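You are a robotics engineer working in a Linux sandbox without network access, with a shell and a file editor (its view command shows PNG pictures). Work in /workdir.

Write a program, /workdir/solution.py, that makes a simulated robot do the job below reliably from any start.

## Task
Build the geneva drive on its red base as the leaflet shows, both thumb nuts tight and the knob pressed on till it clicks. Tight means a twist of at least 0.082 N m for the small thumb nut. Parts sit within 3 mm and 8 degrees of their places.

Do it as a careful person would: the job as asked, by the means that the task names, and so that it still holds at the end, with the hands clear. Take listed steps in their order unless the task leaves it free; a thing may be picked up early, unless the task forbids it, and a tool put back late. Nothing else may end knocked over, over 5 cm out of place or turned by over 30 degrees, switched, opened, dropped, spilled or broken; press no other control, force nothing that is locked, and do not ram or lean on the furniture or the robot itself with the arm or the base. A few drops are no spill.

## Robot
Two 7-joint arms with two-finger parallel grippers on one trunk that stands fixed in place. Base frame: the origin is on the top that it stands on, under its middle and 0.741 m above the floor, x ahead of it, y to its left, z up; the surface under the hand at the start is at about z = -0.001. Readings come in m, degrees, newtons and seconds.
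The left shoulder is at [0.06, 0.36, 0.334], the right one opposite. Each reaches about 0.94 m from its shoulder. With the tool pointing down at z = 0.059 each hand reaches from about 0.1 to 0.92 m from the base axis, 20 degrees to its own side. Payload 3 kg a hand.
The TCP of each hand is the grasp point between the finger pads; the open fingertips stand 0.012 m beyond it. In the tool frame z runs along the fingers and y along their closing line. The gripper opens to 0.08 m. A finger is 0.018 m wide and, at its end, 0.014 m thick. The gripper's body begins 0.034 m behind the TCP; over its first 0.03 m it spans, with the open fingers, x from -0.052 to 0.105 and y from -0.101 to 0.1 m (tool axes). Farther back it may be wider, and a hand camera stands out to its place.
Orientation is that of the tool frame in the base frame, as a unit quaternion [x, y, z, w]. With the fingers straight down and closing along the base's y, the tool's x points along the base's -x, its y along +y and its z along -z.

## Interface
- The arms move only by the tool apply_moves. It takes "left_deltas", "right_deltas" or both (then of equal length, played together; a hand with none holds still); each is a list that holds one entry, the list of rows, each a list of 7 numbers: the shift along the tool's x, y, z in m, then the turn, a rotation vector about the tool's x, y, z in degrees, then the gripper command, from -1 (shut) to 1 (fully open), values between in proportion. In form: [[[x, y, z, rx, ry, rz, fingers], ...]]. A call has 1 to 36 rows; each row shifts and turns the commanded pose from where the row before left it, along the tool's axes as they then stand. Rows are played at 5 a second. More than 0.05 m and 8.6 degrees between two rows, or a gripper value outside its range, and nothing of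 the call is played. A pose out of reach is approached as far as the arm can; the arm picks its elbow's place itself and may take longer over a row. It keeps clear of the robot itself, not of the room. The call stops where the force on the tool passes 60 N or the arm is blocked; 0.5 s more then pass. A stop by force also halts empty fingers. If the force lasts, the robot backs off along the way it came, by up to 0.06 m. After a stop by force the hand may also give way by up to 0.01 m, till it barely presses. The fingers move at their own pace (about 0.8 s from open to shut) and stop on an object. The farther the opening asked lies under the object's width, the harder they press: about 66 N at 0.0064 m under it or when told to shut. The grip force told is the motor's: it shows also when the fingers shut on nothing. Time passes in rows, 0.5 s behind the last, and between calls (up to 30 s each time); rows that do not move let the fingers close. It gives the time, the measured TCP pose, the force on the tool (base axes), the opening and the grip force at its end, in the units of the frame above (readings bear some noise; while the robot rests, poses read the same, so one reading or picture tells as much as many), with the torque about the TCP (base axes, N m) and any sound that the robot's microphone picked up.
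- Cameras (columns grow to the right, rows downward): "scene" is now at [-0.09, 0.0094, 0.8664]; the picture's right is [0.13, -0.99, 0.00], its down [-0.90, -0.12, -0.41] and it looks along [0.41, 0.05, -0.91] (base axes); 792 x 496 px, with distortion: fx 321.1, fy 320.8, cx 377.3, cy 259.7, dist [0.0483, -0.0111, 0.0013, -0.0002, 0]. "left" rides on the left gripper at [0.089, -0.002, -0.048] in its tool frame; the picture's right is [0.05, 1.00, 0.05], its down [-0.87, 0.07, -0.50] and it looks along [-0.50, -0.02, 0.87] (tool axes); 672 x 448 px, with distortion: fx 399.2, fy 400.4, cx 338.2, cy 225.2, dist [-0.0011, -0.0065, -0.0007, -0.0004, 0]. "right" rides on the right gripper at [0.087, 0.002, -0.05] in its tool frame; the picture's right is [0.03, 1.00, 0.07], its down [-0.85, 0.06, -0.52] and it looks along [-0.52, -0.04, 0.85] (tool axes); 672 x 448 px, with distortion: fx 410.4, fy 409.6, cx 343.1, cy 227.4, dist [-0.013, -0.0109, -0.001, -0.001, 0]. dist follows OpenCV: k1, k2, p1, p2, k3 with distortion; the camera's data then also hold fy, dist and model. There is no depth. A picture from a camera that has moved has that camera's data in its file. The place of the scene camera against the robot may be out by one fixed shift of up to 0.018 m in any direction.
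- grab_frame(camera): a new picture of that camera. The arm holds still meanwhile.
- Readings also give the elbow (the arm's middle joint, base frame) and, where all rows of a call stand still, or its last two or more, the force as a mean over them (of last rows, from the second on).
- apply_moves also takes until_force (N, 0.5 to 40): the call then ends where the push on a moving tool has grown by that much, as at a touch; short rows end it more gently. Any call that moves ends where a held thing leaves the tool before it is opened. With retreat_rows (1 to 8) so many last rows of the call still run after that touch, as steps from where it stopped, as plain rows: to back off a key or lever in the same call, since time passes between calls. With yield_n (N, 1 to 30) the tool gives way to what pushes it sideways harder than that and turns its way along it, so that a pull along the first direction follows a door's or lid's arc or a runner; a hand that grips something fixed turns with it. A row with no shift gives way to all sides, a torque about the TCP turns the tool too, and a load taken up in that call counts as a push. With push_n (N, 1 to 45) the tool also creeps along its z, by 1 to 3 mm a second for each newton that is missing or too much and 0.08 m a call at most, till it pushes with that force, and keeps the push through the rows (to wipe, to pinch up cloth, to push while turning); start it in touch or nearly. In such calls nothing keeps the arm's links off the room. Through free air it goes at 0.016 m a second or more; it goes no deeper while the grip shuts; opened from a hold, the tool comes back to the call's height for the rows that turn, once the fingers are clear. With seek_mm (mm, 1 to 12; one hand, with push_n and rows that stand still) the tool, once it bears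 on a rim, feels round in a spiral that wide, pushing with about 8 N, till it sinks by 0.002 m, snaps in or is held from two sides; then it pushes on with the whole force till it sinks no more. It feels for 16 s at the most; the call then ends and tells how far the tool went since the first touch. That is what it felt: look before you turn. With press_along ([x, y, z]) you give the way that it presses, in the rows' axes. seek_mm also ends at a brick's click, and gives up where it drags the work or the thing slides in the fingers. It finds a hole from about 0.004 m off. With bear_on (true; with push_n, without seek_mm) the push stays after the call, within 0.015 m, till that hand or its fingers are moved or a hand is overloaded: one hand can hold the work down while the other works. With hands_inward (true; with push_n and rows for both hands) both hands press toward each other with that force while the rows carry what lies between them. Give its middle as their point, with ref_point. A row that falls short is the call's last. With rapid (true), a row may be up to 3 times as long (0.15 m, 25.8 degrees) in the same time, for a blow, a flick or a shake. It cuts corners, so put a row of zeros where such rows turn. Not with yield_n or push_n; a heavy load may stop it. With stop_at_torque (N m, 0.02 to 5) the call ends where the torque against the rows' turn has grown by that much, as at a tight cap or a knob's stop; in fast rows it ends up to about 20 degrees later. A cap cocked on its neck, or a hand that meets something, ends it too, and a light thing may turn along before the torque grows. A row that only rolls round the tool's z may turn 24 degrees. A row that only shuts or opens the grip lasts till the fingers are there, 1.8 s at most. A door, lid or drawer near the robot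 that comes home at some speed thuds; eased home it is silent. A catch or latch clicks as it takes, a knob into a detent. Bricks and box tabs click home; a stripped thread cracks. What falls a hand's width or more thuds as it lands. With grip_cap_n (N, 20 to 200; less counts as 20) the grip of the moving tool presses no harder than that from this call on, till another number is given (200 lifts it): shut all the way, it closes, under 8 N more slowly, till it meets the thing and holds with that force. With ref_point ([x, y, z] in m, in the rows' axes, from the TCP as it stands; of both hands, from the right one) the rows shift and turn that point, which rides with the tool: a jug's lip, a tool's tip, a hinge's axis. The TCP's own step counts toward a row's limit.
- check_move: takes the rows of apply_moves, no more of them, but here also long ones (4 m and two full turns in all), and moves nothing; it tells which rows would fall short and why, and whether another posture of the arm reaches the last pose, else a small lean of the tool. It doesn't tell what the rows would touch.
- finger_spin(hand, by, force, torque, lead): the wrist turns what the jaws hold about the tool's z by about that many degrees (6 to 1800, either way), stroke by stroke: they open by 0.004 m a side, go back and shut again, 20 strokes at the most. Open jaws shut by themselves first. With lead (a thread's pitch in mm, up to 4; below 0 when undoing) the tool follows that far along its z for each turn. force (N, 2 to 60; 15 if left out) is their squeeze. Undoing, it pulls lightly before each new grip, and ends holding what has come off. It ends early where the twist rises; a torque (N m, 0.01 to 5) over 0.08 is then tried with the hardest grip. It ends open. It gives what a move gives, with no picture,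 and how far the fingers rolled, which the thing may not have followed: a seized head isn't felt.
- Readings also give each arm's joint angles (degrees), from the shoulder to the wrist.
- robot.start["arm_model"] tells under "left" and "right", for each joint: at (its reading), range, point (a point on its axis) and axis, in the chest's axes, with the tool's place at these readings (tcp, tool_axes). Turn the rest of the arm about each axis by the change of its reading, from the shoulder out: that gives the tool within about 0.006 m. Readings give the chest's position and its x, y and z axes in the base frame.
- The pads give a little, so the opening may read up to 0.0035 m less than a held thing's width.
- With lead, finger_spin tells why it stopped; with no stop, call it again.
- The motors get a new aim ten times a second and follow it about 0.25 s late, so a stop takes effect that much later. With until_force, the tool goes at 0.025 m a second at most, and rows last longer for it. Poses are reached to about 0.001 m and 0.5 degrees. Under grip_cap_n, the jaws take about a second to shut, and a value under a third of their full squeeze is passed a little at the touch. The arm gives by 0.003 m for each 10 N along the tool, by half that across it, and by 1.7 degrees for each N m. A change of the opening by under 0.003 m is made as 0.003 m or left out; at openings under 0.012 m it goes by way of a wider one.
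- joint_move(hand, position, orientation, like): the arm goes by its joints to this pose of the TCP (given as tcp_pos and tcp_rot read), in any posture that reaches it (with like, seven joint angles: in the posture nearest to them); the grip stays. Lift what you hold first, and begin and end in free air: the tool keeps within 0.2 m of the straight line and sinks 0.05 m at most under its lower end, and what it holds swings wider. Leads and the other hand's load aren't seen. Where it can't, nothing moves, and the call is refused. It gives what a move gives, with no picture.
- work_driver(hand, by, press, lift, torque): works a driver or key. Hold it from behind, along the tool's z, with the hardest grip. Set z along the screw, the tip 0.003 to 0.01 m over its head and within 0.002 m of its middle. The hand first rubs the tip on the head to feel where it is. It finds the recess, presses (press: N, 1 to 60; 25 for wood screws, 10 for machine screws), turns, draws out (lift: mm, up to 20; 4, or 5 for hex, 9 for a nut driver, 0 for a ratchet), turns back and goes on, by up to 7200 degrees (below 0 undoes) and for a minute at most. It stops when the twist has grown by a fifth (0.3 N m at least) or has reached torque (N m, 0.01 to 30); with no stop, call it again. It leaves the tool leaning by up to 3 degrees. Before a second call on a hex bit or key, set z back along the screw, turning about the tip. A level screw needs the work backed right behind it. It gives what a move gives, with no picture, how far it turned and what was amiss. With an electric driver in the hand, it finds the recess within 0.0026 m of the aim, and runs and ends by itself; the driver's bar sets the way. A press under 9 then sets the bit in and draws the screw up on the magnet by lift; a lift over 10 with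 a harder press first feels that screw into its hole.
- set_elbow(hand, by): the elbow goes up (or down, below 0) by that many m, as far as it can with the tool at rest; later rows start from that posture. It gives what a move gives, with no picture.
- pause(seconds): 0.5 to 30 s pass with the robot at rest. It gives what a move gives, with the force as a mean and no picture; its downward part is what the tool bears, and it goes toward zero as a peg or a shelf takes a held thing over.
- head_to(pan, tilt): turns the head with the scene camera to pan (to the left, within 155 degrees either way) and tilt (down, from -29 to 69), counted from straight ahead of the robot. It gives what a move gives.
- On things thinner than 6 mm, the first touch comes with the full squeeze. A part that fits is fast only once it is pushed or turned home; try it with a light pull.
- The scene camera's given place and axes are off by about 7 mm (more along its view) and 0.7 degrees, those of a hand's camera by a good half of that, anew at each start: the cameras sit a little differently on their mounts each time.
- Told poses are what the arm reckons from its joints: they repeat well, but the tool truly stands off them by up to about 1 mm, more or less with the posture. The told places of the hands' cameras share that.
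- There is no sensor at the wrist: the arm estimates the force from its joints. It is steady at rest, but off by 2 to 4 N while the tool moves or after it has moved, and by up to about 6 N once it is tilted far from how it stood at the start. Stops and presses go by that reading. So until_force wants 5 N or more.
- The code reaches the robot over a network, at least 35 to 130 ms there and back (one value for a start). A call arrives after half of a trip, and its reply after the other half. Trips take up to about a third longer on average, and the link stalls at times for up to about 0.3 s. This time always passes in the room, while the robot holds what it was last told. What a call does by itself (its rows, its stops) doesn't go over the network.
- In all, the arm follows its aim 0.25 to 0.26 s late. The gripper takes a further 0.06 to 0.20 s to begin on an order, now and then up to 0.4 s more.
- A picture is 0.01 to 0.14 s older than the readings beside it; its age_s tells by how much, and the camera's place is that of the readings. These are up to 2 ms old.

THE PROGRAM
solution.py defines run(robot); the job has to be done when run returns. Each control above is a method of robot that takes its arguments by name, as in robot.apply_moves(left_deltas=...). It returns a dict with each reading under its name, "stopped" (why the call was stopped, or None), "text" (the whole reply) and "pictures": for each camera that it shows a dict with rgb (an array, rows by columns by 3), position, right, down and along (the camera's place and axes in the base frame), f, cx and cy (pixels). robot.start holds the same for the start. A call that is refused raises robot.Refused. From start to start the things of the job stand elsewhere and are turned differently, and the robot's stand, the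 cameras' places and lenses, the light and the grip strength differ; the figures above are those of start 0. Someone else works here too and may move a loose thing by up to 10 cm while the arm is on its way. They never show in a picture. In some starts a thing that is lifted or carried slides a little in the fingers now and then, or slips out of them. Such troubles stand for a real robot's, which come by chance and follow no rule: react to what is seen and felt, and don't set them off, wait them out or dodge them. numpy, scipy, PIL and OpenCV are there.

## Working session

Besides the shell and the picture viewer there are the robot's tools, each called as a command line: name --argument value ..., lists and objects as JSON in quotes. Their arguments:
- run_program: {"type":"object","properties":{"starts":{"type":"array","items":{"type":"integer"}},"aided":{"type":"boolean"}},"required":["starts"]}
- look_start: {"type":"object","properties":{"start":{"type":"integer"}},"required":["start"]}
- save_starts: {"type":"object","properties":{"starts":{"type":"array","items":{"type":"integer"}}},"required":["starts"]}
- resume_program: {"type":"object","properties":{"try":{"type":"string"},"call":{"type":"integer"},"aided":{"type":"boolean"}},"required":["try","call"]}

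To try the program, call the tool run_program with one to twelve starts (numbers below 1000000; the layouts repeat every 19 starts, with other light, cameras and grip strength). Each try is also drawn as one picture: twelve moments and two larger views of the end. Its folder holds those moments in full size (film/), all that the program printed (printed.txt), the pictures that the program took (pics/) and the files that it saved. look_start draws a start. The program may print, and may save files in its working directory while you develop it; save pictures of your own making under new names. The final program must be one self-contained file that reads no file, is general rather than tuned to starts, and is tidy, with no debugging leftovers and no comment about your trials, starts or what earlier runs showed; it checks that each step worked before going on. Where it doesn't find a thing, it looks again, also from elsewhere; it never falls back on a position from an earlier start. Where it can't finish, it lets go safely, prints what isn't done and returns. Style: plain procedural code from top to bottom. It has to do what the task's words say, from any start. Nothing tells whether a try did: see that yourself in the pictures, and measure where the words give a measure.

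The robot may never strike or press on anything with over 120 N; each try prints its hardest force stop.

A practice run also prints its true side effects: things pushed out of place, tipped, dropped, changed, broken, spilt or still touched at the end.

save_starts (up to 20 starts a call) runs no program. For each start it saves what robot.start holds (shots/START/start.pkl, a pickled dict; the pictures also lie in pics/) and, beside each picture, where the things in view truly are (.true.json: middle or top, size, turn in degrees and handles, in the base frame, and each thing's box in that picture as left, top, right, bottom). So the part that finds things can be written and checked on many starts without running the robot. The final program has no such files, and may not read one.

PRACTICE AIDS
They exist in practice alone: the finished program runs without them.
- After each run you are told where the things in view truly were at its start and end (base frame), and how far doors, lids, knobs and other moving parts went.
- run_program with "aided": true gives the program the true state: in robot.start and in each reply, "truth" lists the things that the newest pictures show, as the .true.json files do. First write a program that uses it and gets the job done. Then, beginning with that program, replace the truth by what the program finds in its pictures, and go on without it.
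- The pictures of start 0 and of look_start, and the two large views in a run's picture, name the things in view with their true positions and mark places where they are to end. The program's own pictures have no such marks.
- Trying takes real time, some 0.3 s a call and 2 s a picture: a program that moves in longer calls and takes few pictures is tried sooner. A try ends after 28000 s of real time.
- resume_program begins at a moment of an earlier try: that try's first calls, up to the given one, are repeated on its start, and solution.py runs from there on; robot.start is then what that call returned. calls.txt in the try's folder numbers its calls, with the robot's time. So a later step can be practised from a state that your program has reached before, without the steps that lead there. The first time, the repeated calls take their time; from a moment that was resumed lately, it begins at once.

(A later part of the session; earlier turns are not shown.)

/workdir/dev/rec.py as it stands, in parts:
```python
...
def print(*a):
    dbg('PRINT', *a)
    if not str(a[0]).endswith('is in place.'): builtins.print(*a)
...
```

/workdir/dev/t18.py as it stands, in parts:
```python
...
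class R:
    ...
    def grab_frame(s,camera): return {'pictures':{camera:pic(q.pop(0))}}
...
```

run_program --starts '[90,92,93,94,95,96,99,102,104]' --aided true

```text
start 90: the program ran to its end; ended at 875 s after 479 calls; force stops 0; side effects: none; picture: runs/023_start90/film.png
truly, at the start (base frame, m): model base middle [0.282, -0.105, 0.029], turned -77.0 degrees; short collar middle [0.246, 0.154, 0.009], turned -40.0 degrees; tall collar middle [0.213, 0.197, 0.015], turned -3.0 degrees; drive arm middle [0.201, 0.284, 0.02], turned -109.0 degrees; drive pin middle [0.159, 0.085, 0.009], turned -14.0 degrees; lock cam middle [0.254, 0.101, 0.014], turned -9.0 degrees; star wheel middle [0.288, -0.307, 0.013], turned -97.0 degrees; blue crank middle [0.468, -0.363, 0.013], turned -7.0 degrees; small thumb nut middle [0.329, -0.446, 0.012], turned 145.0 degrees; small thumb nut middle [0.346, -0.246, 0.012], turned 102.0 degrees; crank knob middle [0.312, -0.393, 0.012], turned 54.0 degrees; geneva drive leaflet middle [0.563, -0.035, 0.125], turned -85.0 degrees; star board middle [0.348, -0.336, -0.002], turned -62.0 degrees
truly, at the end (base frame, m): model base middle [0.275, -0.11, 0.029], turned -91.0 degrees; tall collar middle [0.275, -0.142, 0.016], turned -71.0 degrees; drive arm middle [0.288, -0.078, 0.036], turned -2.0 degrees; drive pin middle [0.322, -0.079, 0.031], turned -107.0 degrees; lock cam middle [0.271, -0.077, 0.037], turned -2.0 degrees; star wheel middle [0.275, -0.142, 0.037], turned -91.0 degrees; blue crank middle [0.257, -0.076, 0.057], turned -2.0 degrees; small thumb nut middle [0.276, -0.077, 0.066], turned -97.0 degrees; small thumb nut middle [0.346, -0.246, 0.012], turned 102.0 degrees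; crank knob middle [0.312, -0.392, 0.012], turned 54.0 degrees
the left arm finds no free way
the crank does not go onto its seat
the model is not where it was
the base is not found
the base is not found
the base is not found
the base is not found
the base is not found
the base is not found
the base is not found
the base is not found
Stopped: the nut could not be mounted. Not mounted: nut, knob

start 92: the program ran to its end; ended at 368 s after 264 calls; force stops 0; side effects: none; picture: runs/023_start92/film.png
truly, at the start (base frame, m): model base middle [0.29, 0.026, 0.029], turned 158.0 degrees; short collar middle [0.482, 0.17, 0.009], turned -132.0 degrees; tall collar middle [0.396, 0.208, 0.014], turned -35.0 degrees; drive arm middle [0.311, 0.218, 0.022], turned 149.0 degrees; drive pin middle [0.432, 0.382, 0.003], turned -9.0 degrees; lock cam middle [0.518, 0.257, 0.014], turned -164.0 degrees; star wheel middle [0.264, -0.166, 0.013], turned -69.0 degrees; blue crank middle [0.424, -0.172, 0.009], turned -124.0 degrees; small thumb nut middle [0.395, -0.238, 0.011], turned -150.0 degrees; small thumb nut middle [0.376, -0.317, 0.011], turned 147.0 degrees; crank knob middle [0.322, -0.271, 0.012], turned -63.0 degrees; geneva drive leaflet middle [0.605, -0.024, 0.123], turned -104.0 degrees; star board middle [0.292, -0.25, -0.003], turned -100.0 degrees; cam board middle [0.415, 0.242, -0.003], turned -102.0 degrees
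truly, at the end (base frame, m): model base middle [0.29, 0.026, 0.029], turned 158.0 degrees; drive arm middle [0.317, 0.001, 0.036], turned -112.0 degrees; drive pin middle [0.304, -0.031, 0.031], turned -66.0 degrees; lock cam middle [0.324, 0.018, 0.037], turned -113.0 degrees; star wheel middle [0.259, 0.038, 0.037], turned -22.0 degrees; blue crank middle [0.424, -0.172, 0.009], turned -124.0 degrees; small thumb nut middle [0.395, -0.238, 0.011], turned -150.0 degrees; small thumb nut middle [0.376, -0.317, 0.011], turned 147.0 degrees; crank knob middle [0.322, -0.271, 0.012], turned -63.0 degrees
no hand can take the crank as it lies
no hand can take the crank as it lies
no hand can take the crank as it lies
no hand can take the crank as it lies
no hand can take the crank as it lies
no hand can take the crank as it lies
no hand can take the crank as it lies
no hand can take the crank as it lies
no hand can take the crank as it lies
no hand can take the crank as it lies
Stopped: the crank could not be mounted. Not mounted: crank, nut, nut, knob

start 93: the program ran to its end; ended at 954 s after 445 calls; force stops 0; side effects: none; picture: runs/023_start93/film.png
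truly, at the start (base frame, m): model base middle [0.348, 0.019, 0.03], turned 174.0 degrees; short collar middle [0.372, -0.274, 0.009], turned -120.0 degrees; tall collar middle [0.368, 0.365, 0.015], turned 162.0 degrees; drive arm middle [0.255, 0.304, 0.023], turned -16.0 degrees; drive pin middle [0.363, 0.209, 0.003], turned -156.0 degrees; lock cam middle [0.264, 0.376, 0.014], turned 110.0 degrees; star wheel middle [0.336, -0.151, 0.013], turned -84.0 degrees; blue crank middle [0.411, -0.165, 0.013], turned -74.0 degrees; small thumb nut middle [0.204, -0.269, 0.002], turned 19.0 degrees; small thumb nut middle [0.317, 0.408, 0.011], turned 10.0 degrees; crank knob middle [0.446, -0.285, 0.012], turned -38.0 degrees; geneva drive leaflet middle [0.62, 0.01, 0.123], turned -94.0 degrees; star board middle [0.348, -0.211, -0.003], turned -98.0 degrees
truly, at the end (base frame, m): model base middle [0.347, 0.02, 0.03], turned 174.0 degrees; short collar middle [0.381, 0.017, 0.011], turned -84.0 degrees; drive arm middle [0.38, 0.003, 0.038], turned -95.0 degrees; drive pin middle [0.376, -0.033, 0.032], turned 165.0 degrees; lock cam middle [0.382, 0.022, 0.039], turned -95.0 degrees; star wheel middle [0.312, 0.023, 0.039], turned -96.0 degrees; blue crank middle [0.383, 0.037, 0.06], turned -96.0 degrees; small thumb nut middle [0.312, 0.024, 0.058], turned -22.0 degrees; small thumb nut middle [0.381, 0.017, 0.07], turned -140.0 degrees; crank knob middle [0.386, 0.06, 0.075], turned 36.0 degrees
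the drive arm is no longer where it was
the drive arm slipped out of the fingers
the star wheel slipped out of the fingers
the star wheel slipped out of the fingers
joint_move was refused: it found no way there; nothing moved
The geneva drive is built.

start 94: the program ran to its end; ended at 969 s after 391 calls; force stops 0; side effects: none; picture: runs/023_start94/film.png
truly, at the start (base frame, m): model base middle [0.267, 0.106, 0.033], turned -76.0 degrees; short collar middle [0.282, -0.086, 0.012], turned 10.0 degrees; tall collar middle [0.211, -0.235, 0.017], turned -21.0 degrees; drive arm middle [0.226, -0.162, 0.026], turned 59.0 degrees; drive pin middle [0.392, -0.258, 0.018], turned 126.0 degrees; lock cam middle [0.354, -0.121, 0.017], turned -118.0 degrees; star wheel middle [0.289, 0.389, 0.016], turned -12.0 degrees; blue crank middle [0.386, 0.426, 0.016], turned -14.0 degrees; small thumb nut middle [0.387, 0.379, 0.014], turned 71.0 degrees; small thumb nut middle [0.416, -0.209, 0.007], turned 85.0 degrees; crank knob middle [0.268, -0.268, 0.015], turned -33.0 degrees; geneva drive leaflet middle [0.583, 0.193, 0.126], turned -89.0 degrees; star board middle [0.336, 0.356, -0.001], turned -95.0 degrees; cam board middle [0.289, -0.173, -0.001], turned -95.0 degrees
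truly, at the end (base frame, m): model base middle [0.266, 0.106, 0.033], turned -76.0 degrees; drive arm middle [0.271, 0.143, 0.041], turned 12.0 degrees; drive pin middle [0.306, 0.151, 0.035], turned 160.0 degrees; lock cam middle [0.252, 0.139, 0.042], turned 13.0 degrees; star wheel middle [0.275, 0.072, 0.042], turned -167.0 degrees; blue crank middle [0.237, 0.136, 0.063], turned 12.0 degrees; small thumb nut middle [0.257, 0.14, 0.073], turned -77.0 degrees; small thumb nut middle [0.275, 0.073, 0.061], turned 117.0 degrees; crank knob middle [0.214, 0.131, 0.078], turned 96.0 degrees
The geneva drive is built.

start 95: the program ran to its end; ended at 940 s after 385 calls; force stops 0; side effects: none; picture: runs/023_start95/film.png
truly, at the start (base frame, m): model base middle [0.27, 0.07, 0.039], turned -123.0 degrees; short collar middle [0.249, 0.401, 0.018], turned 180.0 degrees; tall collar middle [0.388, 0.424, 0.023], turned 64.0 degrees; drive arm middle [0.435, 0.403, 0.032], turned -82.0 degrees; drive pin middle [0.278, 0.475, 0.012], turned -114.0 degrees; lock cam middle [0.346, 0.235, 0.02], turned -67.0 degrees; star wheel middle [0.223, -0.088, 0.022], turned 3.0 degrees; blue crank middle [0.317, -0.162, 0.022], turned 92.0 degrees; small thumb nut middle [0.116, -0.136, 0.02], turned -13.0 degrees; small thumb nut middle [0.108, -0.204, 0.02], turned 107.0 degrees; crank knob middle [0.342, -0.364, 0.009], turned -23.0 degrees; geneva drive leaflet middle [0.524, -0.039, 0.132], turned -103.0 degrees; cam board middle [0.356, 0.352, 0.006], turned -78.0 degrees; star board middle [0.219, -0.178, 0.006], turned -117.0 degrees
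truly, at the end (base frame, m): model base middle [0.27, 0.071, 0.039], turned -124.0 degrees; tall collar middle [0.25, 0.043, 0.025], turned 33.0 degrees; drive arm middle [0.3, 0.093, 0.046], turned -33.0 degrees; drive pin middle [0.33, 0.074, 0.041], turned 175.0 degrees; lock cam middle [0.284, 0.103, 0.047], turned -33.0 degrees; star wheel middle [0.251, 0.042, 0.047], turned 56.0 degrees; blue crank middle [0.272, 0.112, 0.068], turned -34.0 degrees; small thumb nut middle [0.25, 0.042, 0.067], turned -170.0 degrees; small thumb nut middle [0.289, 0.1, 0.078], turned 118.0 degrees; crank knob middle [0.253, 0.125, 0.083], turned -145.0 degrees
the tall collar is no longer where it was
the right arm finds no free way
the right arm finds no free way
the right arm finds no free way
the right arm finds no free way
the right arm does not get there
the left arm finds no free way
The geneva drive is built.

start 96: the program ran to its end; ended at 809 s after 340 calls; force stops 0; side effects: none; picture: runs/023_start96/film.png
truly, at the start (base frame, m): model base middle [0.358, 0.011, 0.032], turned -93.0 degrees; short collar middle [0.252, 0.249, 0.01], turned -133.0 degrees; tall collar middle [0.174, 0.226, 0.016], turned -81.0 degrees; drive arm middle [0.385, 0.181, 0.025], turned -153.0 degrees; drive pin middle [0.208, 0.175, 0.009], turned -2.0 degrees; lock cam middle [0.202, 0.339, 0.015], turned -160.0 degrees; star wheel middle [0.288, -0.213, 0.014], turned 98.0 degrees; blue crank middle [0.419, -0.226, 0.014], turned 171.0 degrees; small thumb nut middle [0.422, -0.275, 0.013], turned -167.0 degrees; small thumb nut middle [0.411, -0.179, 0.013], turned 35.0 degrees; crank knob middle [0.501, -0.303, 0.013], turned -154.0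 degrees; geneva drive leaflet middle [0.597, 0.045, 0.123], turned -74.0 degrees; star board middle [0.385, -0.281, -0.003], turned -66.0 degrees
truly, at the end (base frame, m): model base middle [0.357, 0.013, 0.032], turned -93.0 degrees; drive arm middle [0.372, 0.048, 0.04], turned -3.0 degrees; drive pin middle [0.41, 0.047, 0.034], turned -36.0 degrees; lock cam middle [0.352, 0.049, 0.041], turned -4.0 degrees; star wheel middle [0.355, -0.024, 0.041], turned 87.0 degrees; blue crank middle [0.337, 0.05, 0.063], turned -3.0 degrees; small thumb nut middle [0.358, 0.049, 0.073], turned -167.0 degrees; small thumb nut middle [0.355, -0.024, 0.061], turned -73.0 degrees; crank knob middle [0.313, 0.051, 0.078], turned 64.0 degrees
no hand can take the lock cam as it lies
The geneva drive is built.

start 99: the program ran to its end; ended at 253 s after 137 calls; force stops 0; side effects: none; picture: runs/023_start99/film.png
truly, at the start (base frame, m): model base middle [0.286, 0.069, 0.03], turned -134.0 degrees; short collar middle [0.181, 0.298, 0.011], turned 12.0 degrees; tall collar middle [0.175, 0.231, 0.004], turned -102.0 degrees; drive arm middle [0.32, 0.245, 0.024], turned 129.0 degrees; drive pin middle [0.264, 0.192, 0.005], turned 91.0 degrees; lock cam middle [0.252, 0.412, 0.014], turned 50.0 degrees; star wheel middle [0.296, -0.166, 0.014], turned 125.0 degrees; blue crank middle [0.482, -0.169, 0.014], turned 91.0 degrees; small thumb nut middle [0.29, -0.265, 0.004], turned -144.0 degrees; small thumb nut middle [0.442, -0.258, 0.013], turned 170.0 degrees; crank knob middle [0.384, -0.264, 0.014], turned 15.0 degrees; geneva drive leaflet middle [0.534, 0.204, 0.126], turned -76.0 degrees; star board middle [0.4, -0.224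, -0.001], turned -79.0 degrees; cam board middle [0.284, 0.314, -0.001], turned -77.0 degrees
truly, at the end (base frame, m): model base middle [0.286, 0.069, 0.03], turned -134.0 degrees; short collar middle [0.181, 0.298, 0.011], turned 12.0 degrees; tall collar middle [0.175, 0.231, 0.004], turned -102.0 degrees; drive arm middle [0.32, 0.245, 0.024], turned 129.0 degrees; drive pin middle [0.264, 0.192, 0.005], turned 91.0 degrees; lock cam middle [0.252, 0.412, 0.014], turned 50.0 degrees; star wheel middle [0.296, -0.166, 0.014], turned 125.0 degrees; blue crank middle [0.482, -0.169, 0.014], turned 91.0 degrees; small thumb nut middle [0.29, -0.265, 0.004], turned -144.0 degrees; small thumb nut middle [0.442, -0.258, 0.013], turned 170.0 degrees; crank knob middle [0.384, -0.264, 0.014], turned 15.0 degrees
no hand can take the short collar as it lies
no hand can take the short collar as it lies
no hand can take the short collar as it lies
no hand can take the short collar as it lies
no hand can take the short collar as it lies
no hand can take the short collar as it lies
no hand can take the short collar as it lies
no hand can take the short collar as it lies
the short collar is no longer where it was
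no hand can take the short collar as it lies
Stopped: the short collar could not be mounted. Not mounted: short collar, tall collar, drive arm, drive pin, lock cam, star wheel, crank, nut, nut, knob

start 102: the program ran to its end; ended at 866 s after 361 calls; force stops 0; side effects: none; picture: runs/023_start102/film.png
truly, at the start (base frame, m): model base middle [0.313, 0.089, 0.036], turned 81.0 degrees; short collar middle [0.293, 0.455, 0.009], turned -3.0 degrees; tall collar middle [0.225, 0.319, 0.009], turned 150.0 degrees; drive arm middle [0.286, 0.259, 0.029], turned -136.0 degrees; drive pin middle [0.452, 0.23, 0.01], turned 146.0 degrees; lock cam middle [0.454, 0.382, 0.02], turned 27.0 degrees; star wheel middle [0.231, -0.203, 0.019], turned -62.0 degrees; blue crank middle [0.415, -0.156, 0.019], turned 111.0 degrees; small thumb nut middle [0.431, -0.289, 0.018], turned 109.0 degrees; small thumb nut middle [0.313, -0.26, 0.018], turned -106.0 degrees; crank knob middle [0.221, -0.306, 0.007], turned 58.0 degrees; geneva drive leaflet middle [0.59, 0.013, 0.13], turned -85.0 degrees; star board middle [0.345, -0.239, 0.004], turned -67.0 degrees; cam board middle [0.353, 0.339, 0.004], turned -89.0 degrees
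truly, at the end (base frame, m): model base middle [0.309, 0.107, 0.036], turned 84.0 degrees; drive arm middle [0.293, 0.075, 0.043], turned 175.0 degrees; drive pin middle [0.259, 0.078, 0.038], turned 103.0 degrees; lock cam middle [0.311, 0.073, 0.044], turned 175.0 degrees; star wheel middle [0.312, 0.14, 0.044], turned -6.0 degrees; blue crank middle [0.326, 0.072, 0.064], turned 174.0 degrees; small thumb nut middle [0.313, 0.14, 0.063], turned -59.0 degrees; small thumb nut middle [0.306, 0.073, 0.074], turned -168.0 degrees; crank knob middle [0.221, -0.306, 0.007], turned 58.0 degrees
the short collar slipped out of the fingers
the model is not where it was
the base is not found
the base is not found
the base is not found
the base is not found
the base is not found
the base is not found
the base is not found
the base is not found
the base is not found
Stopped: the nut could not be mounted. Not mounted: knob

start 104: the program ran to its end; ended at 954 s after 549 calls; force stops 0; side effects: none; picture: runs/023_start104/film.png
truly, at the start (base frame, m): model base middle [0.288, -0.01, 0.04], turned -180.0 degrees; short collar middle [0.388, 0.308, 0.017], turned 62.0 degrees; tall collar middle [0.227, 0.301, 0.023], turned 145.0 degrees; drive arm middle [0.317, 0.16, 0.032], turned 112.0 degrees; drive pin middle [0.262, 0.138, 0.024], turned 121.0 degrees; lock cam middle [0.393, 0.232, 0.023], turned -94.0 degrees; star wheel middle [0.288, -0.285, 0.022], turned 80.0 degrees; blue crank middle [0.357, -0.356, 0.022], turned 82.0 degrees; small thumb nut middle [0.466, -0.21, 0.02], turned 173.0 degrees; small thumb nut middle [0.385, -0.224, 0.02], turned 171.0 degrees; crank knob middle [0.513, -0.237, 0.008], turned -134.0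 degrees; geneva drive leaflet middle [0.606, 0.04, 0.131], turned -82.0 degrees; star board middle [0.378, -0.318, 0.005], turned -79.0 degrees; cam board middle [0.31, 0.236, 0.005], turned -83.0 degrees
truly, at the end (base frame, m): model base middle [0.288, -0.009, 0.04], turned -180.0 degrees; short collar middle [0.324, -0.009, 0.02], turned 41.0 degrees; tall collar middle [0.252, -0.009, 0.025], turned -161.0 degrees; drive arm middle [0.325, -0.023, 0.047], turned -89.0 degrees; drive pin middle [0.325, -0.06, 0.041], turned 101.0 degrees; lock cam middle [0.324, -0.003, 0.048], turned -89.0 degrees; star wheel middle [0.251, -0.009, 0.048], turned 90.0 degrees; blue crank middle [0.324, 0.013, 0.071], turned -89.0 degrees; small thumb nut middle [0.408, -0.374, 0.02], turned -52.0 degrees; small thumb nut middle [0.324, -0.009, 0.081], turned 178.0 degrees; crank knob middle [0.513, -0.237, 0.008], turned -134.0 degrees
the short collar slipped out of the fingers
the nut did not come tight
the nut does not find its post
the nut does not find its post
the nut does not find its post
the nut does not find its post
the nut does not find its post
the nut does not find its post
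the nut does not find its post
the nut does not find its post
the nut does not find its post
Stopped: the nut could not be mounted. Not mounted: nut, nut, knob
```

```bash
cd /workdir; sed -n '/take crank/,$p' runs/023_start90/debug.txt | cut -c1-210 | head -75
```

```text
[243 t383 v53] take crank left tilt 30 w 22.9 cost 5.5 [  70.   66.  -11.   57.  -23.   43. -105.]
[245 t388 v53] PRINT the left arm finds no free way
[252 t401 v54]     take share 0.78 [0.27 0.01 0.28]
[256 t407 v54]    taken gap 21.8
[260 t413 v55]     held [0.73, 0.74] [-0.37 -0.   -0.14] [-0.86  0.09  1.32] gap 21.8
[260 t413 v55]     model 0.73 3142 [-0.36 -0.08  0.38] [ 0.11  0.11 -0.07] drive 0.8
[261 t415 v55]     lower to [270.97 -75.14  59.13]
[262 t418 v55]     apply_moves {'until_force': 7} [270.7 -75.2  61.7] F [0.6, -1.4, 3.1] stopped in row 13 (left hand): the force on the tool changed by as much as was asked; the   
[266 t423 v55]     apply_moves {'until_force': 11} [270.7 -75.5  61.5] F [0.8, -1.5, 3.4] stopped in row 3 (left hand): the force on the tool changed by as much as was asked; the c  
[269 t426 v55]     apply_moves {'until_force': 11} [270.6 -75.4  61.7] F [-0.4, -1.7, 2.0] stopped in row 4 (left hand): the force on the tool changed by as much as was asked; the c  
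[272 t429 v55]     apply_moves {'until_force': 11} [270.6 -75.9  61.8] F [1.1, -0.7, 2.2] stopped in row 4 (left hand): the force on the tool changed by as much as was asked; the c  
[275 t432 v55]     apply_moves {'until_force': 11} [270.6 -75.6  61.9] F [-0.7, -2.0, 3.2] stopped in row 4 (left hand): the force on the tool changed by as much as was asked; the c  
[278 t436 v55]     apply_moves {'until_force': 11} [270.8 -76.   61.6] F [0.0, -2.1, 4.0] stopped in row 4 (left hand): the force on the tool changed by as much as was asked; the c  
[281 t439 v55]     apply_moves {'until_force': 11} [270.7 -75.6  61.7] F [0.5, -0.9, 3.3] stopped in row 4 (left hand): the force on the tool changed by as much as was asked; the c  
[281 t439 v55]     lowered False [-0.27 -0.46  2.57]
[284 t442 v56]     held [0.73, 0.74] [-0.1   0.02  0.05] [-0.09 -0.02 -0.01] gap 21.8
[284 t442 v56]     model 0.72 3129 [ 0.62 -0.23  0.32] [0.13 0.08 0.07] drive -0.3
[285 t444 v56]     lower to [270.85 -75.66  59.15]
[286 t447 v56]     apply_moves {'until_force': 7} [270.5 -75.9  61.8] F [1.2, -1.4, 3.4] stopped in row 13 (left hand): the force on the tool changed by as much as was asked; the   
[290 t451 v56]     apply_moves {'until_force': 11} [270.3 -76.1  61.6] F [1.0, -1.2, 3.2] stopped in row 3 (left hand): the force on the tool changed by as much as was asked; the c  
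[293 t454 v56]     apply_moves {'until_force': 11} [270.3 -75.8  61.7] F [0.5, -0.8, 2.5] stopped in row 4 (left hand): the force on the tool changed by as much as was asked; the c  
[296 t458 v56]     apply_moves {'until_force': 11} [270.2 -76.1  61.7] F [0.8, -0.8, 2.3] stopped in row 5 (left hand): the force on the tool changed by as much as was asked; the c  
[299 t461 v56]     apply_moves {'until_force': 11} [270.3 -76.   61.6] F [1.0, -0.5, 3.1] stopped in row 4 (left hand): the force on the tool changed by as much as was asked; the c  
[302 t464 v56]     apply_moves {'until_force': 11} [270.2 -76.3  61.8] F [0.1, -1.6, 4.1] stopped in row 4 (left hand): the force on the tool changed by as much as was asked; the c  
[305 t467 v56]     apply_moves {'until_force': 11} [270.  -76.1  61.6] F [0.4, -1.9, 2.8] stopped in row 4 (left hand): the force on the tool changed by as much as was asked; the c  
[305 t467 v56]     lowered False [-0.85 -0.44  2.45]
[308 t470 v57]     held [0.73, 0.74] [-0.06  0.02  0.05] [-0.04  0.04 -0.08] gap 21.8
[308 t470 v57]     model 0.72 3147 [ 0.45 -0.01  0.26] [0.09 0.09 0.11] drive -0.7
[309 t472 v57]     lower to [270.95 -76.07  59.16]
[310 t475 v57]     apply_moves {'until_force': 7} [270.1 -76.5  61.8] F [1.0, -0.4, 3.4] stopped in row 12 (left hand): the force on the tool changed by as much as was asked; the   
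[314 t479 v57]     apply_moves {'until_force': 11} [270.1 -76.7  61.6] F [1.7, -2.1, 4.0] stopped in row 3 (left hand): the force on the tool changed by as much as was asked; the c  
[317 t483 v57]     apply_moves {'until_force': 11} [270.  -76.5  61.8] F [1.2, -1.9, 3.0] stopped in row 4 (left hand): the force on the tool changed by as much as was asked; the c  
[320 t486 v57]     apply_moves {'until_force': 11} [269.8 -77.1  61.8] F [0.1, -0.8, 3.1] stopped in row 4 (left hand): the force on the tool changed by as much as was asked; the c  
[323 t489 v57]     apply_moves {'until_force': 11} [269.7 -76.6  61.6] F [0.0, -2.0, 3.4] stopped in row 4 (left hand): the force on the tool changed by as much as was asked; the c  
[326 t492 v57]     apply_moves {'until_force': 11} [270.  -77.   61.7] F [1.3, -1.9, 3.8] stopped in row 4 (left hand): the force on the tool changed by as much as was asked; the c  
[329 t496 v57]     apply_moves {'until_force': 11} [269.8 -76.6  61.9] F [0.8, -2.7, 3.6] stopped in row 4 (left hand): the force on the tool changed by as much as was asked; the c  
[329 t496 v57]     lowered False [-1.15 -0.53  2.74]
[330 t498 v57] PRINT the crank does not go onto its seat
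[331 t499 v57] set_down [0.24 0.12 0.02] 15
[335 t503 v58]     held [0.7, 0.7] [0.03 0.02 0.01] [-0.02  0.12 -0.01] gap 21.8
[343 t515 v60] close crank ('crank', array([259.97, 109.86,  13.18]), 'lean', 0, 'weight', 687)
[343 t515 v60] take crank right tilt 0 w 22.9 cost 1.0 [ 69.  21.  -0. 134.   0.  25. -81.]
[353 t530 v61]     take share 0.83 [ 0.17 -0.46  0.09]
[357 t537 v61]    taken gap 21.5
[362 t544 v62]     held [0.81, 0.81] [-0.02  0.21 -0.17] [-0.25 -0.07 -1.  ] gap 21.5
[362 t544 v62]     model 0.73 3668 [ 0.62 -0.81 -0.09] [ 0.1  -0.17  0.37] drive -1.1
[363 t547 v62]     lower to [274.86 -75.69  60.87]
[364 t550 v62]     apply_moves {'until_force': 7} [274.9 -75.7  61.3] F [-1.6, 0.2, 1.4] stopped in row 13 (right hand): the force on the tool changed by as much as was asked; the  
[364 t550 v62]     lowered True [ 0.04 -0.01  0.43]
[368 t554 v63]     model 0.68 4046 [-0.23  0.08 -0.09] [0.07 0.02 0.02] drive -1.2
[368 t554 v63]     shows_seated share 0.79 [-0.06  0.18  1.09]
[368 t554 v63] PRINT The crank is in place.
[374 t561 v65] close nut ('nut', array([ 329.44, -445.57,   11.13]), 'lean', 0, 'weight', 262)
[374 t561 v65] take nut right tilt 15 w 24.4 cost 2.0 [ 27.  -1. -43. 165. -10.  30.  -9.]
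[378 t568 v66]     take share 0.64 [ 0.18  0.27 -0.01]
[382 t574 v66]    taken gap 23.8
[382 t574 v66] set_down [ 0.39 -0.38  0.  ] 0
[384 t576 v67]     held [0.53, 0.54] [-0.3   0.08 -0.36] [-0.06 -0.21  0.18] gap 23.8
[392 t588 v69] close nut ('nut', array([ 393.77, -379.35,   11.24]), 'lean', 0, 'weight', 261)
[392 t588 v69] take nut right tilt 0 w 24.4 cost 0.7 [ -8.   2.   4. 167.  -1.  11.  13.]
[396 t592 v70]     take share 0.64 [ 0.21 -0.03  0.1 ]
[400 t599 v70]    taken gap 23.8
[405 t606 v71]     held [0.47, 0.51] [-0.45  0.22 -0.24] [ 0.02 -0.35  0.06] gap 23.8
[405 t606 v71]     model 0.58 3209 [ 0.36 -0.35 -0.06] [-0.1   0.02 -0.21] drive -0.5
[406 t608 v71]     screw to [275.44 -75.83  74.36]
[407 t609 v71]     apply_moves {'until_force': 6} [275.2 -76.7  83.4] F [-0.2, -0.7, 0.4] stopped in row 5 (right hand): the force on the tool changed by as much as was asked; the   
[408 t673 v71]     finger_spin {} [275.  -77.   79.1] F [-1.9, 0.3, -0.5] None  1060.0
[409 t734 v71]     finger_spin {} [275.2 -77.3  76.2] F [-2.2, -1.0, -0.2] None  900.0
[410 t799 v71]     finger_spin {} [275.1 -77.   73.7] F [-2.0, -1.1, -0.8] the twist at the wrist rose to the torque asked for  575.0
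[412 t802 v72] PRINT the model is not where it was
[423 t816 v75] PRINT the base is not found
[433 t832 v78] PRINT the base is not found
[439 t836 v81] PRINT the base is not found
[450 t851 v84] PRINT the base is not found
[456 t855 v87] PRINT the base is not found
```

```bash
cd /workdir && sed -n '/take nut/,$p' runs/023_start102/debug.txt | cut -c1-230 | head -32; echo; sed -n '/take nut/,$p' runs/023_start104/debug.txt | cut -c1-230 | head -24
```

```text
[249 t376 v61] take nut left tilt 0 w 25.2 cost 0.7 [  64.   40.    4.   99.   -4.   42. -171.]
[253 t380 v62]     take share 0.53 [-0.27  0.17  0.03]
[257 t386 v62]    taken gap 24.1
[261 t393 v63]     held [0.5, 0.59] [ 0.85 -0.18  0.37] [ 0.   -0.05  0.  ] gap 24.1
[261 t393 v63]     model 0.69 3917 [ 0.59 -0.06  0.35] [ 0.12 -0.03 -0.02] drive 0.7
[262 t395 v63]     screw to [308.5   55.07  82.21]
[263 t396 v63]     apply_moves {'until_force': 6} [308.2  55.3  92.8] F [-3.7, 1.5, 0.7] stopped in row 4 (left hand): the force on the tool changed by as much as was asked; the c  
[264 t462 v63]     finger_spin {} [307.7  55.5  88.6] F [-0.5, 1.4, 2.3] None  1080.0
[265 t526 v63]     finger_spin {} [307.5  55.2  86.2] F [-1.3, 1.1, 1.3] None  940.0
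[266 t582 v63]     finger_spin {} [307.7  55.8  84.6] F [-0.2, -0.4, -0.6] the twist at the wrist rose to the torque asked for  379.0
[268 t583 v64]     model 0.67 3504 [-0.08 -0.    0.04] [ 0.05 -0.02 -0.06] drive 0.7
[268 t583 v64]     shows_seated share 0.69 [ 0.07 -0.03  0.41]
[268 t583 v64] PRINT The nut is in place.
[273 t589 v66] close nut ('nut', array([ 430.66, -289.41,   17.02]), 'lean', 0, 'weight', 204)
[273 t589 v66] take nut left tilt 0 w 25.2 cost 0.6 [ 61.  54.  -0.  73.   0.  53. -77.]
[277 t593 v67]     take share 0.6 [-0.18 -0.55  0.04]
[281 t599 v67]    taken gap 24.1
[285 t605 v68]     held [0.47, 0.53] [ 0.14 -0.07 -0.26] [-0.   -0.27  0.13] gap 24.1
[285 t605 v68]     model 0.67 2945 [-0.39  0.25  0.28] [ 0.02  0.02 -0.01] drive 0.3
[286 t607 v68]     screw to [318.41 121.18  71.98]
[287 t609 v68]     apply_moves {'until_force': 6} [317.9 121.3  80.4] F [-1.1, 2.9, 1.7] stopped in row 6 (left hand): the force on the tool changed by as much as was asked; the c  
[288 t675 v68]     finger_spin {} [317.6 121.5  77.4] F [-1.6, -0.1, -0.5] None  1070.0
[289 t740 v68]     finger_spin {} [312.9 141.2  71.6] F [-1.0, -0.7, -0.4] None  940.0
[290 t796 v68]     finger_spin {} [312.5 138.9  70.1] F [-1.7, 0.3, -0.1] the twist at the wrist rose to the torque asked for  389.0
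[292 t797 v69] PRINT the model is not where it was
[298 t802 v72] PRINT the base is not found
[307 t813 v75] PRINT the base is not found
[316 t824 v78] PRINT the base is not found
[322 t828 v81] PRINT the base is not found
[331 t839 v84] PRINT the base is not found
[340 t850 v87] PRINT the base is not found
[346 t854 v90] PRINT the base is not found

[291 t413 v62] take nut left tilt 0 w 27.4 cost 0.6 [  62.   39.   -2.   99.    2.   41. -177.]
[295 t417 v63]     take share 0.45 [-0.37 -0.11  0.06]
[299 t423 v63]    taken gap 26.200000000000003
[302 t429 v64]     held [0.05, 0.5] [-0.28  0.36  3.25] [-0.02 -1.8  -0.14] gap 26.2
[302 t429 v64]     model 0.66 3979 [-0.07 -0.35  0.36] [-0.08 -0.03  0.05] drive 1.2
[303 t431 v64]     screw to [324.17  -8.73  93.83]
[304 t432 v64]     apply_moves {'until_force': 6} [324.5  -9.  103.2] F [0.8, 1.7, -0.2] stopped in row 6 (left hand): the force on the tool changed by as much as was asked; the c  
[305 t498 v64]     finger_spin {} [323.9  -9.  101.3] F [1.1, -0.1, 0.8] None  1110.0
[306 t562 v64]     finger_spin {} [323.9  -9.1 101.8] F [0.6, 0.2, -0.3] None  900.0
[307 t620 v64]     finger_spin {} [320.7 -15.2 102.4] F [0.1, 0.9, 0.0] the grip shut on nothing  363.0
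[308 t621 v64] PRINT the nut did not come tight
[316 t628 v68] survey [ 0.32 -0.01  0.07] [('nut', [468.0, -208.0, 16.0], 138), ('nut', [552.0, -178.0, 12.0], 21)]
[322 t642 v70] close nut ('nut', array([ 465.49, -209.63,   19.75]), 'lean', 0, 'weight', 187)
[322 t642 v70] take nut left tilt 0 w 27.4 cost 0.6 [  55.   44.   -1.   90.    1.   45. -165.]
[326 t646 v71]     take share 0.53 [0.02 0.2  0.16]
[330 t652 v71]    taken gap 26.9
[334 t658 v72]     held [0.46, 0.47] [0.86 0.22 0.07] [ 0.01 -0.94 -0.03] gap 26.9
[334 t658 v72]     model 0.65 3963 [ 0.19 -0.61  0.55] [-0.09 -0.02  0.14] drive 1.1
[335 t660 v72]     apply_moves {'until_force': 12} [324.6  -9.8 108.6] F [-1.1, 0.5, 0.1] stopped in row 4 (left hand): the force on the tool changed by as much as was asked; the c  
[335 t660 v72]     screw to [324.44  -9.32  89.35]
[336 t662 v72]     apply_moves {'until_force': 6} [324.5  -9.4 108.6] F [-0.6, 0.0, 1.1] stopped in row 4 (left hand): the force on the tool changed by as much as was asked; the c  
[336 t662 v72] PRINT the nut does not find its post
[337 t662 v72] set_down [0.3  0.17 0.01] 0
[341 t667 v73]     held [0.41, 0.42] [ 0.3   0.03 -0.02] [ 0.   -0.26 -0.08] gap 26.7
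```

```bash
cd /workdir && grep -n -B1 -A1 finger_spin runs/023_start102/calls.txt | cut -c1-250 | tail -6; ls runs/023_start102; python3 - <<'P'
import pickle
for s,i in (('102',68),('102',69),('102',63),('102',64),('104',64),('90',71),('90',72)):
    L=pickle.load(open(f'/workdir/runs/023_start{s}/log.pkl','rb')); l=L[i]; r=l['world']['reading']; print(s,i,l['hand'],r[l['hand']+'_joint angles'])
P
grep -h -E "screw to|finger_spin" runs/02[23]*/debug.txt | sed -e 's/finger_spin {}//' -e 's/the twist at the wrist rose to the torque asked for/TIGHT/' | awk '/screw/{printf "\n"} {sub(/^\[[^]]*\] +/,""); sub(/F \[[^]]*\]/,""); gsub(/ +/," "); printf "%s | ",$0}' | cut -c1-200 | grep -E "None|TIGHT"
```

```text
--
288-288 609.0 s apply_moves
289:289 674.7 s finger_spin
290:290 739.5 s finger_spin
291:291 795.6 s finger_spin
292-292 797.0 s apply_moves
calls.txt
debug.txt
film
film.png
log.pkl
pics
printed.txt
solution.py
102 68 left [43.3, 0.4, -0.7, 164.5, 0.0, 15.3, -26.6]
102 69 left [11.2, -11.0, 34.2, 166.8, 12.9, 24.2, -48.2]
102 63 left [42.6, 3.3, 8.0, 157.5, -1.2, 19.4, -17.4]
102 64 left [15.5, -2.0, 35.9, 157.8, 1.5, 23.9, -24.2]
104 64 left [60.1, 8.9, -5.4, 146.4, 2.0, 24.6, -22.3]
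90 71 right [49.9, 0.3, 3.0, 163.9, -1.0, 15.8, -64.6]
90 72 right [1.1, -8.8, 56.3, 163.4, 20.6, 22.9, -120.1]
screw to [277.64 -7.18 78.95] | [277.9 -5.2 82.5] None 1110.0 | [277.4 -1.4 79.4] None 900.0 | [277.1 -2.2 79.1] TIGHT 142.0 | 
screw to [212.1 5.27 68.59] | [212.1 7.1 71.5] None 1090.0 | [212.7 10.6 69.2] None 900.0 | [212.4 9.7 69.2] TIGHT 136.0 | 
screw to [276.43 105.62 82.43] | [276.2 105. 86.2] None 1080.0 | [277.3 105.5 83.7] TIGHT 877.0 | 
screw to [207.45 121.05 72.39] | [208.5 120.3 76. ] None 1210.0 | [208.3 119.6 72.2] TIGHT 879.0 | 
screw to [309.76 -58.72 81.85] | [310.6 -59.2 87.9] None 1060.0 | [310.2 -59.2 83.4] None 890.0 | [309.8 -59.5 80.5] TIGHT 601.0 | 
screw to [378.45 -35.76 70.78] | [378.3 -36.7 77. ] None 1110.0 | [378.7 -36.9 74.5] None 900.0 | [378.5 -37.1 72.9] TIGHT 538.0 | 
screw to [327.96 -65.93 91.52] | [328.2 -66.2 95.3] None 1060.0 | [327.5 -65.9 92. ] None 900.0 | [327.4 -65.5 91.5] TIGHT 2.0 | 
screw to [ 266.74 -107.54 79.03] | [ 265.6 -106.5 85.2] None 1110.0 | [ 265.4 -106.7 84.4] TIGHT 879.0 | 
screw to [308.5 55.07 82.21] | [307.7 55.5 88.6] None 1080.0 | [307.5 55.2 86.2] None 940.0 | [307.7 55.8 84.6] TIGHT 379.0 | 
screw to [318.41 121.18 71.98] | [317.6 121.5 77.4] None 1070.0 | [312.9 141.2 71.6] None 940.0 | [312.5 138.9 70.1] TIGHT 389.0 | 
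screw to [324.17 -8.73 93.83] | [323.9 -9. 101.3] None 1110.0 | [323.9 -9.1 101.8] None 900.0 | [320.7 -15.2 102.4] the grip shut on nothing 363.0 | 
screw to [275.44 -75.83 74.36] | [275. -77. 79.1] None 1060.0 | [275.2 -77.3 76.2] None 900.0 | [275.1 -77. 73.7] TIGHT 575.0 | 
screw to [383.63 14.44 85.95] | [383.1 14.7 91.9] None 1110.0 | [382.8 16. 88.3] TIGHT 691.0 | 
screw to [313.56 22.36 71.42] | [312.6 23.5 76.9] None 1140.0 | [312.6 23.4 75.2] TIGHT 627.0 | 
screw to [257.61 140.34 82.73] | [257.6 140.1 87.4] None 1110.0 | [259. 140.9 84.5] None 900.0 | [257.4 140.3 82.2] TIGHT 410.0 | 
screw to [274.68 72.65 68.46] | [275. 72.4 74.1] None 1070.0 | [274.9 73.2 70.8] None 940.0 | [274.5 72.1 68.7] TIGHT 407.0 | 
screw to [289.51 99.57 86.83] | [288.8 100.7 91.9] None 1060.0 | [289. 100.5 89.4] None 900.0 | [289.1 99.5 87.9] TIGHT 437.0 | 
screw to [251.45 42.27 76.19] | [251.4 43.6 81.4] None 1180.0 | [250.3 42.8 77.5] None 890.0 | [249.9 42.9 76.6] TIGHT 319.0 | 
screw to [360.21 47.3 80.93] | [359.3 48.2 85. ] None 1100.0 | [358.5 48.2 83.7] TIGHT 859.0 | 
screw to [355.43 -23.82 69.6 ] | [355.2 -24. 73.1] None 1110.0 | [354.7 -23.9 72.5] TIGHT 859.0 | 
```

```bash
cd /workdir && sed -n 406,412p runs/023_start90/calls.txt; cat > solution.py <<'P'
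import numpy as np
def run(robot):
    h='right'
    def play(rows,**k):
        r=robot.apply_moves(**{h+'_deltas':[rows]},**k); return r
    def show(t,r):
        print(t,round(r['time']),np.round(np.array(r[h+'_tcp_pos'])*1000,1),r[h+'_contact_force'],r[h+'_ft_torque'][2],round(r[h+'_finger_gap']*1000,1),r[h+'_grasp_force'],[round(q) for q in r[h+'_joint angles']],str(r['stopped'])[:50],r.get('heard') or '')
    show('start',robot.start)
    op=0.032/0.04-1
    for i in range(24):
        r=play([[0,0,0.0005,0,0,0,-1]]+[[0,0,0,0,0,24,-1]]*6,stop_at_torque=0.08,grip_cap_n=20); show(i,r)
        q0=robot.start[h+'_tcp_rot']
        from scipy.spatial.transform import Rotation as R
        a=np.degrees((R.from_quat(q0).inv()*R.from_quat(r[h+'_tcp_rot'])).as_rotvec())[2]
        if r['stopped']: 
            print('angle',a)
            if i>12: break
        r=play([[0,0,0,0,0,0,op]]+[[0,0,0,0,0,-a/7,op]]*7+[[0,0,0,0,0,0,-1]])
    r=play([[0,0,0,0,0,0,op]]+[[0,0,0,0,0,-a/7,op]]*7); show('open',r)
    r=play([[0,0,0,0,0,0,-1]]*2); show('shut',r)
    for i in range(12):
        r=play([[0,0,0,0,0,1.5,-1]]*2); show(i,r)
    r=play([[0,0,0,0,0,0,op]]); show('open',r)
    play([[0,0,-0.04,0,0,0,op]]*2)
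P
```

```text
406 605.8 s grab_frame
407 607.8 s apply_moves
408 609.4 s apply_moves
409 673.1 s finger_spin
410 734.4 s finger_spin
411 799.3 s finger_spin
412 801.5 s apply_moves
```

resume_program --try "023_start90" --call 408

```text
start 90: the program ran to its end; ended at 698 s after 43 calls; force stops 0; side effects: none; picture: runs/024_start90/film.png
truly, at the start (base frame, m): model base middle [0.282, -0.105, 0.029], turned -77.0 degrees; short collar middle [0.246, 0.154, 0.009], turned -40.0 degrees; tall collar middle [0.213, 0.197, 0.015], turned -3.0 degrees; drive arm middle [0.201, 0.284, 0.02], turned -109.0 degrees; drive pin middle [0.159, 0.085, 0.009], turned -14.0 degrees; lock cam middle [0.254, 0.101, 0.014], turned -9.0 degrees; star wheel middle [0.288, -0.307, 0.013], turned -97.0 degrees; blue crank middle [0.468, -0.363, 0.013], turned -7.0 degrees; small thumb nut middle [0.329, -0.446, 0.012], turned 145.0 degrees; small thumb nut middle [0.346, -0.246, 0.012], turned 102.0 degrees; crank knob middle [0.312, -0.393, 0.012], turned 54.0 degrees; geneva drive leaflet middle [0.563, -0.035, 0.125], turned -85.0 degrees; star board middle [0.348, -0.336, -0.002], turned -62.0 degrees
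truly, at the end (base frame, m): model base middle [0.282, -0.108, 0.029], turned -76.0 degrees; drive arm middle [0.287, -0.074, 0.036], turned 12.0 degrees; drive pin middle [0.32, -0.067, 0.031], turned -93.0 degrees; lock cam middle [0.269, -0.078, 0.037], turned 13.0 degrees; star wheel middle [0.29, -0.139, 0.037], turned -77.0 degrees; blue crank middle [0.256, -0.08, 0.057], turned 12.0 degrees; small thumb nut middle [0.274, -0.076, 0.071], turned -93.0 degrees; crank knob middle [0.312, -0.392, 0.012], turned 54.0 degrees; geneva drive leaflet middle [0.563, -0.035, 0.125], turned -85.0 degrees; cam board middle [0.203, 0.167, -0.002], turned -68.0 degrees; star board middle [0.348, -0.336, -0.002], turned -61.0 degrees
16, 163, -4, 14, -47] stopped in row 4 (right hand): the torque grew by  
angle 16.324342808705886
7 646 [274.4 -76.9  80.7] [-1.7, 0.1, 0.5] -0.21 24.4 19.4 [36, 4, 16, 163, -4, 14, -46] stopped in row 4 (right hand): the torque grew by  
angle 17.46926718967855
8 651 [274.1 -76.8  80.1] [-1.2, 0.9, 1.6] -0.09 24.1 18.8 [46, 4, 6, 163, 0, 13, 79] None 
9 657 [274.2 -76.8  80. ] [-1.5, -1.7, 0.1] -0.15 23.8 19.6 [44, 4, 8, 164, -1, 13, 79] None 
10 662 [274.  -76.8  79. ] [-2.8, -0.9, 0.1] -0.02 24.1 18.7 [42, 4, 10, 164, -2, 13, 80] None 
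11 668 [274.2 -76.5  78.9] [-2.5, 0.0, -1.7] -0.09 24.4 19.1 [41, 4, 11, 163, -2, 13, 78] stopped in row 7 (right hand): the torque grew by  
angle 142.4023828643964
12 673 [274.3 -76.4  78.5] [-2.1, -0.2, 0.1] -0.07 24.4 19.5 [28, 5, 24, 163, -6, 13, -27] stopped in row 4 (right hand): the torque grew by  
angle 34.6651908060109
13 679 [274.3 -76.4  78.5] [-1.8, -2.5, 0.3] -0.26 24.4 20.1 [33, 4, 18, 164, -4, 12, 22] stopped in row 6 (right hand): the torque grew by  
angle 85.14879700316531
open 681 [274.4 -76.3  78.6] [-1.3, -1.3, -0.1] -0.04 32.3 0.1 [22, 5, 28, 163, -9, 13, -59] None 
shut 683 [274.4 -76.4  78.6] [-1.4, -1.1, -0.2] -0.07 24.4 19.5 [22, 5, 28, 163, -9, 13, -59] None 
0 684 [274.4 -76.4  78.6] [-2.2, -1.4, 0.4] 0.05 24.4 19.5 [23, 5, 28, 163, -9, 13, -56] None 
1 685 [274.4 -76.4  78.6] [-2.2, -1.4, -0.5] -0.04 24.4 19.6 [23, 5, 27, 163, -9, 13, -53] None 
2 686 [274.4 -76.4  78.5] [-0.3, -0.3, -0.2] -0.11 24.4 19.3 [23, 5, 27, 163, -9, 13, -50] None 
3 687 [274.4 -76.4  78.5] [-3.0, -0.1, 0.7] -0.05 24.4 19.4 [24, 5, 27, 163, -9, 13, -48] None 
4 688 [274.4 -76.4  78.5] [-0.5, -0.8, -0.4] -0.22 24.4 18.9 [24, 5, 26, 163, -8, 13, -45] None 
5 689 [274.4 -76.4  78.5] [-1.8, 0.2, -0.2] -0.23 24.4 19.2 [25, 5, 26, 163, -8, 12, -42] None 
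6 690 [274.4 -76.4  78.5] [-0.5, -1.4, -0.2] -0.21 24.4 19.4 [25, 5, 26, 163, -8, 12, -39] None 
7 691 [274.4 -76.4  78.5] [-0.7, -1.7, 0.2] -0.21 24.4 19.7 [25, 5, 25, 163, -8, 12, -36] None 
8 692 [274.4 -76.4  78.5] [-1.0, -0.8, 0.3] -0.25 24.4 19.8 [26, 5, 25, 164, -8, 12, -33] None 
9 693 [274.4 -76.4  78.5] [-1.9, -0.4, 0.0] -0.2 24.4 18.7 [26, 5, 24, 164, -8, 12, -30] None 
10 694 [274.4 -76.4  78.5] [-2.6, -0.3, -0.9] -0.14 24.4 19.1 [26, 5, 24, 164, -8, 12, -27] None 
11 695 [274.4 -76.4  78.5] [-2.4, -0.4, -0.6] -0.14 24.4 20.0 [27, 5, 24, 164, -7, 12, -24] None 
open 696 [274.4 -76.4  78.4] [-2.5, -0.4, -0.7] -0.14 32.3 0.1 [27, 5, 24, 164, -7, 12, -24] None
```

```bash
cd /workdir && cat > solution.py <<'P'
import numpy as np
def run(robot):
    h='right'
    for by,tq in [(150,0.08),(150,0.08),(450,0.08),(150,0.08),(150,0.1),(150,0.12),(150,0.14),(150,0.16),(60,0.18),(60,0.2),(60,0.25)]:
        r=robot.finger_spin(hand=h,by=by,force=15,torque=tq,lead=1.25)
        t=robot.grab_frame(camera=h)['truth']
        print(tq,round(r['time']),np.round(np.array(r[h+'_tcp_pos'])*1000,1),round(r[h+'_finger_gap']*1000,1),[round(q) for q in r[h+'_joint angles']],r['fingers rolled'],str(r['stopped'])[:70],r.get('heard') or '',[(x['yaw'],x['centre'][2]) for x in t if x['name'] in('model base','small thumb nut')][:2])
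    print(r['text'][:400])
P
```

```text
(no output)
```

resume_program --try "023_start90" --call 410 --aided true

```text
start 90: the program ran to its end; ended at 906 s after 22 calls; force stops 0; side effects: the hand isn't clear of gv cam; picture: runs/025_start90/film.png
truly, at the start (base frame, m): model base middle [0.282, -0.105, 0.029], turned -77.0 degrees; short collar middle [0.246, 0.154, 0.009], turned -40.0 degrees; tall collar middle [0.213, 0.197, 0.015], turned -3.0 degrees; drive arm middle [0.201, 0.284, 0.02], turned -109.0 degrees; drive pin middle [0.159, 0.085, 0.009], turned -14.0 degrees; lock cam middle [0.254, 0.101, 0.014], turned -9.0 degrees; star wheel middle [0.288, -0.307, 0.013], turned -97.0 degrees; blue crank middle [0.468, -0.363, 0.013], turned -7.0 degrees; small thumb nut middle [0.329, -0.446, 0.012], turned 145.0 degrees; small thumb nut middle [0.346, -0.246, 0.012], turned 102.0 degrees; crank knob middle [0.312, -0.393, 0.012], turned 54.0 degrees; geneva drive leaflet middle [0.563, -0.035, 0.125], turned -85.0 degrees; star board middle [0.348, -0.336, -0.002], turned -62.0 degrees
truly, at the end (base frame, m): model base middle [0.244, -0.061, 0.029], turned 154.0 degrees; drive arm middle [0.267, -0.086, 0.036], turned -118.0 degrees; drive pin middle [0.252, -0.116, 0.031], turned 138.0 degrees; lock cam middle [0.275, -0.07, 0.037], turned -117.0 degrees; star wheel middle [0.215, -0.047, 0.037], turned 154.0 degrees; blue crank middle [0.282, -0.058, 0.057], turned -118.0 degrees; small thumb nut middle [0.273, -0.075, 0.066], turned 145.0 degrees; small thumb nut middle [0.346, -0.246, 0.012], turned 102.0 degrees; crank knob middle [0.312, -0.392, 0.012], turned 54.0 degrees; cam board middle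 [0.203, 0.167, -0.002], turned -68.0 degrees; star board middle [0.348, -0.336, -0.002], turned -61.0 degrees; geneva drive leaflet middle [0.563, -0.035, 0.125], turned -85.0 degrees
0.08 758 [276.  -76.9  75.7] 37.6 [36, 5, 15, 164, -5, 11, 69] 150.0 None  [(-77.0, 0.029), (-28.0, 0.067)]
0.08 773 [275.2 -77.7  74.8] 37.6 [40, 5, 11, 164, -3, 11, 97] 150.0 None  [(-76.0, 0.029), (-177.0, 0.067)]
0.08 809 [274.4 -77.   74.5] 37.6 [15, 6, 33, 164, -16, 11, -51] 250.0 the twist at the wrist rose to the torque asked for  [(-76.0, 0.029), (-80.0, 0.066)]
0.08 822 [274.4 -76.9  74.4] 37.6 [17, 6, 32, 164, -15, 11, -43] 2.0 the twist at the wrist rose to the torque asked for  [(-82.0, 0.029), (-89.0, 0.066)]
0.1 834 [273.9 -76.6  74.3] 37.6 [18, 6, 30, 164, -15, 11, -36] 2.0 the twist at the wrist rose to the torque asked for  [(-90.0, 0.029), (-97.0, 0.066)]
0.12 846 [274.  -76.2  74.1] 37.6 [20, 6, 29, 164, -14, 11, -29] 2.0 the twist at the wrist rose to the torque asked for  [(-96.0, 0.029), (-103.0, 0.066)]
0.14 859 [274. -76.  74.] 37.6 [22, 6, 27, 164, -14, 11, -21] 2.0 the twist at the wrist rose to the torque asked for  [(-104.0, 0.029), (-112.0, 0.066)]
0.16 872 [273.8 -75.8  73.9] 37.6 [24, 6, 26, 164, -13, 11, -12] 2.0 the twist at the wrist rose to the torque asked for  [(-112.0, 0.029), (-121.0, 0.066)]
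0.18 884 [273.4 -75.6  73.5] 37.6 [26, 6, 24, 164, -13, 10, 0] 2.0 the twist at the wrist rose to the torque asked for  [(-127.0, 0.029), (-134.0, 0.066)]
0.2 897 [272.8 -75.1  73.2] 37.6 [31, 6, 20, 164, -12, 10, 23] 17.0 the twist at the wrist rose to the torque asked for  [(-148.0, 0.029), (-157.0, 0.066)]
0.25 906 [272.8 -75.3  73.1] 37.6 [41, 6, 11, 164, -7, 10, 80] 60.0 None  [(154.0, 0.029), (145.0, 0.066)]
time: 906.1
left_tcp_pos: [0.4223, 0.5689, 0.4968]
left_tcp_rot: [0.382, 0.924, 0.0, -0.001]
left_contact_force: [0.9, -1.4, 1.6]
left_mean force: [1.0, -1.37, 1.57]
left_ft_torque: [0.15, -0.12, 0.04]
left_finger_gap: 0.0297
left_grasp_force: 0.2
left_joint angles: [-30.7, -25.1, 0.6, 120.1, 0.2, 85.0, -75.1]
left_elbow: [0.009, 0.329, 0.6551]
right_tcp_pos: [0.2728, -0.0753, 0.0731]
right_tcp_ro
```

```bash
cd /workdir && cat > solution.py <<'P'
import numpy as np
from scipy.spatial.transform import Rotation as R
def run(robot):
    h='left'; p0=np.array(robot.start[h+'_tcp_pos']); R0=R.from_quat(robot.start[h+'_tcp_rot'])
    for i in range(9):
        r=robot.finger_spin(hand=h,by=420,force=15,torque=0.12,lead=1.5)
        print(round(r['time']),np.round(np.array(r[h+'_tcp_pos'])*1000,1),np.round(np.degrees((R0.inv()*R.from_quat(r[h+'_tcp_rot'])).as_rotvec())),round(r[h+'_finger_gap']*1000,1),[round(q) for q in r[h+'_joint angles']],r['fingers rolled'],str(r['stopped'])[:70],r.get('heard') or '')
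        if r['stopped']: break
P
```

```text
(no output)
```

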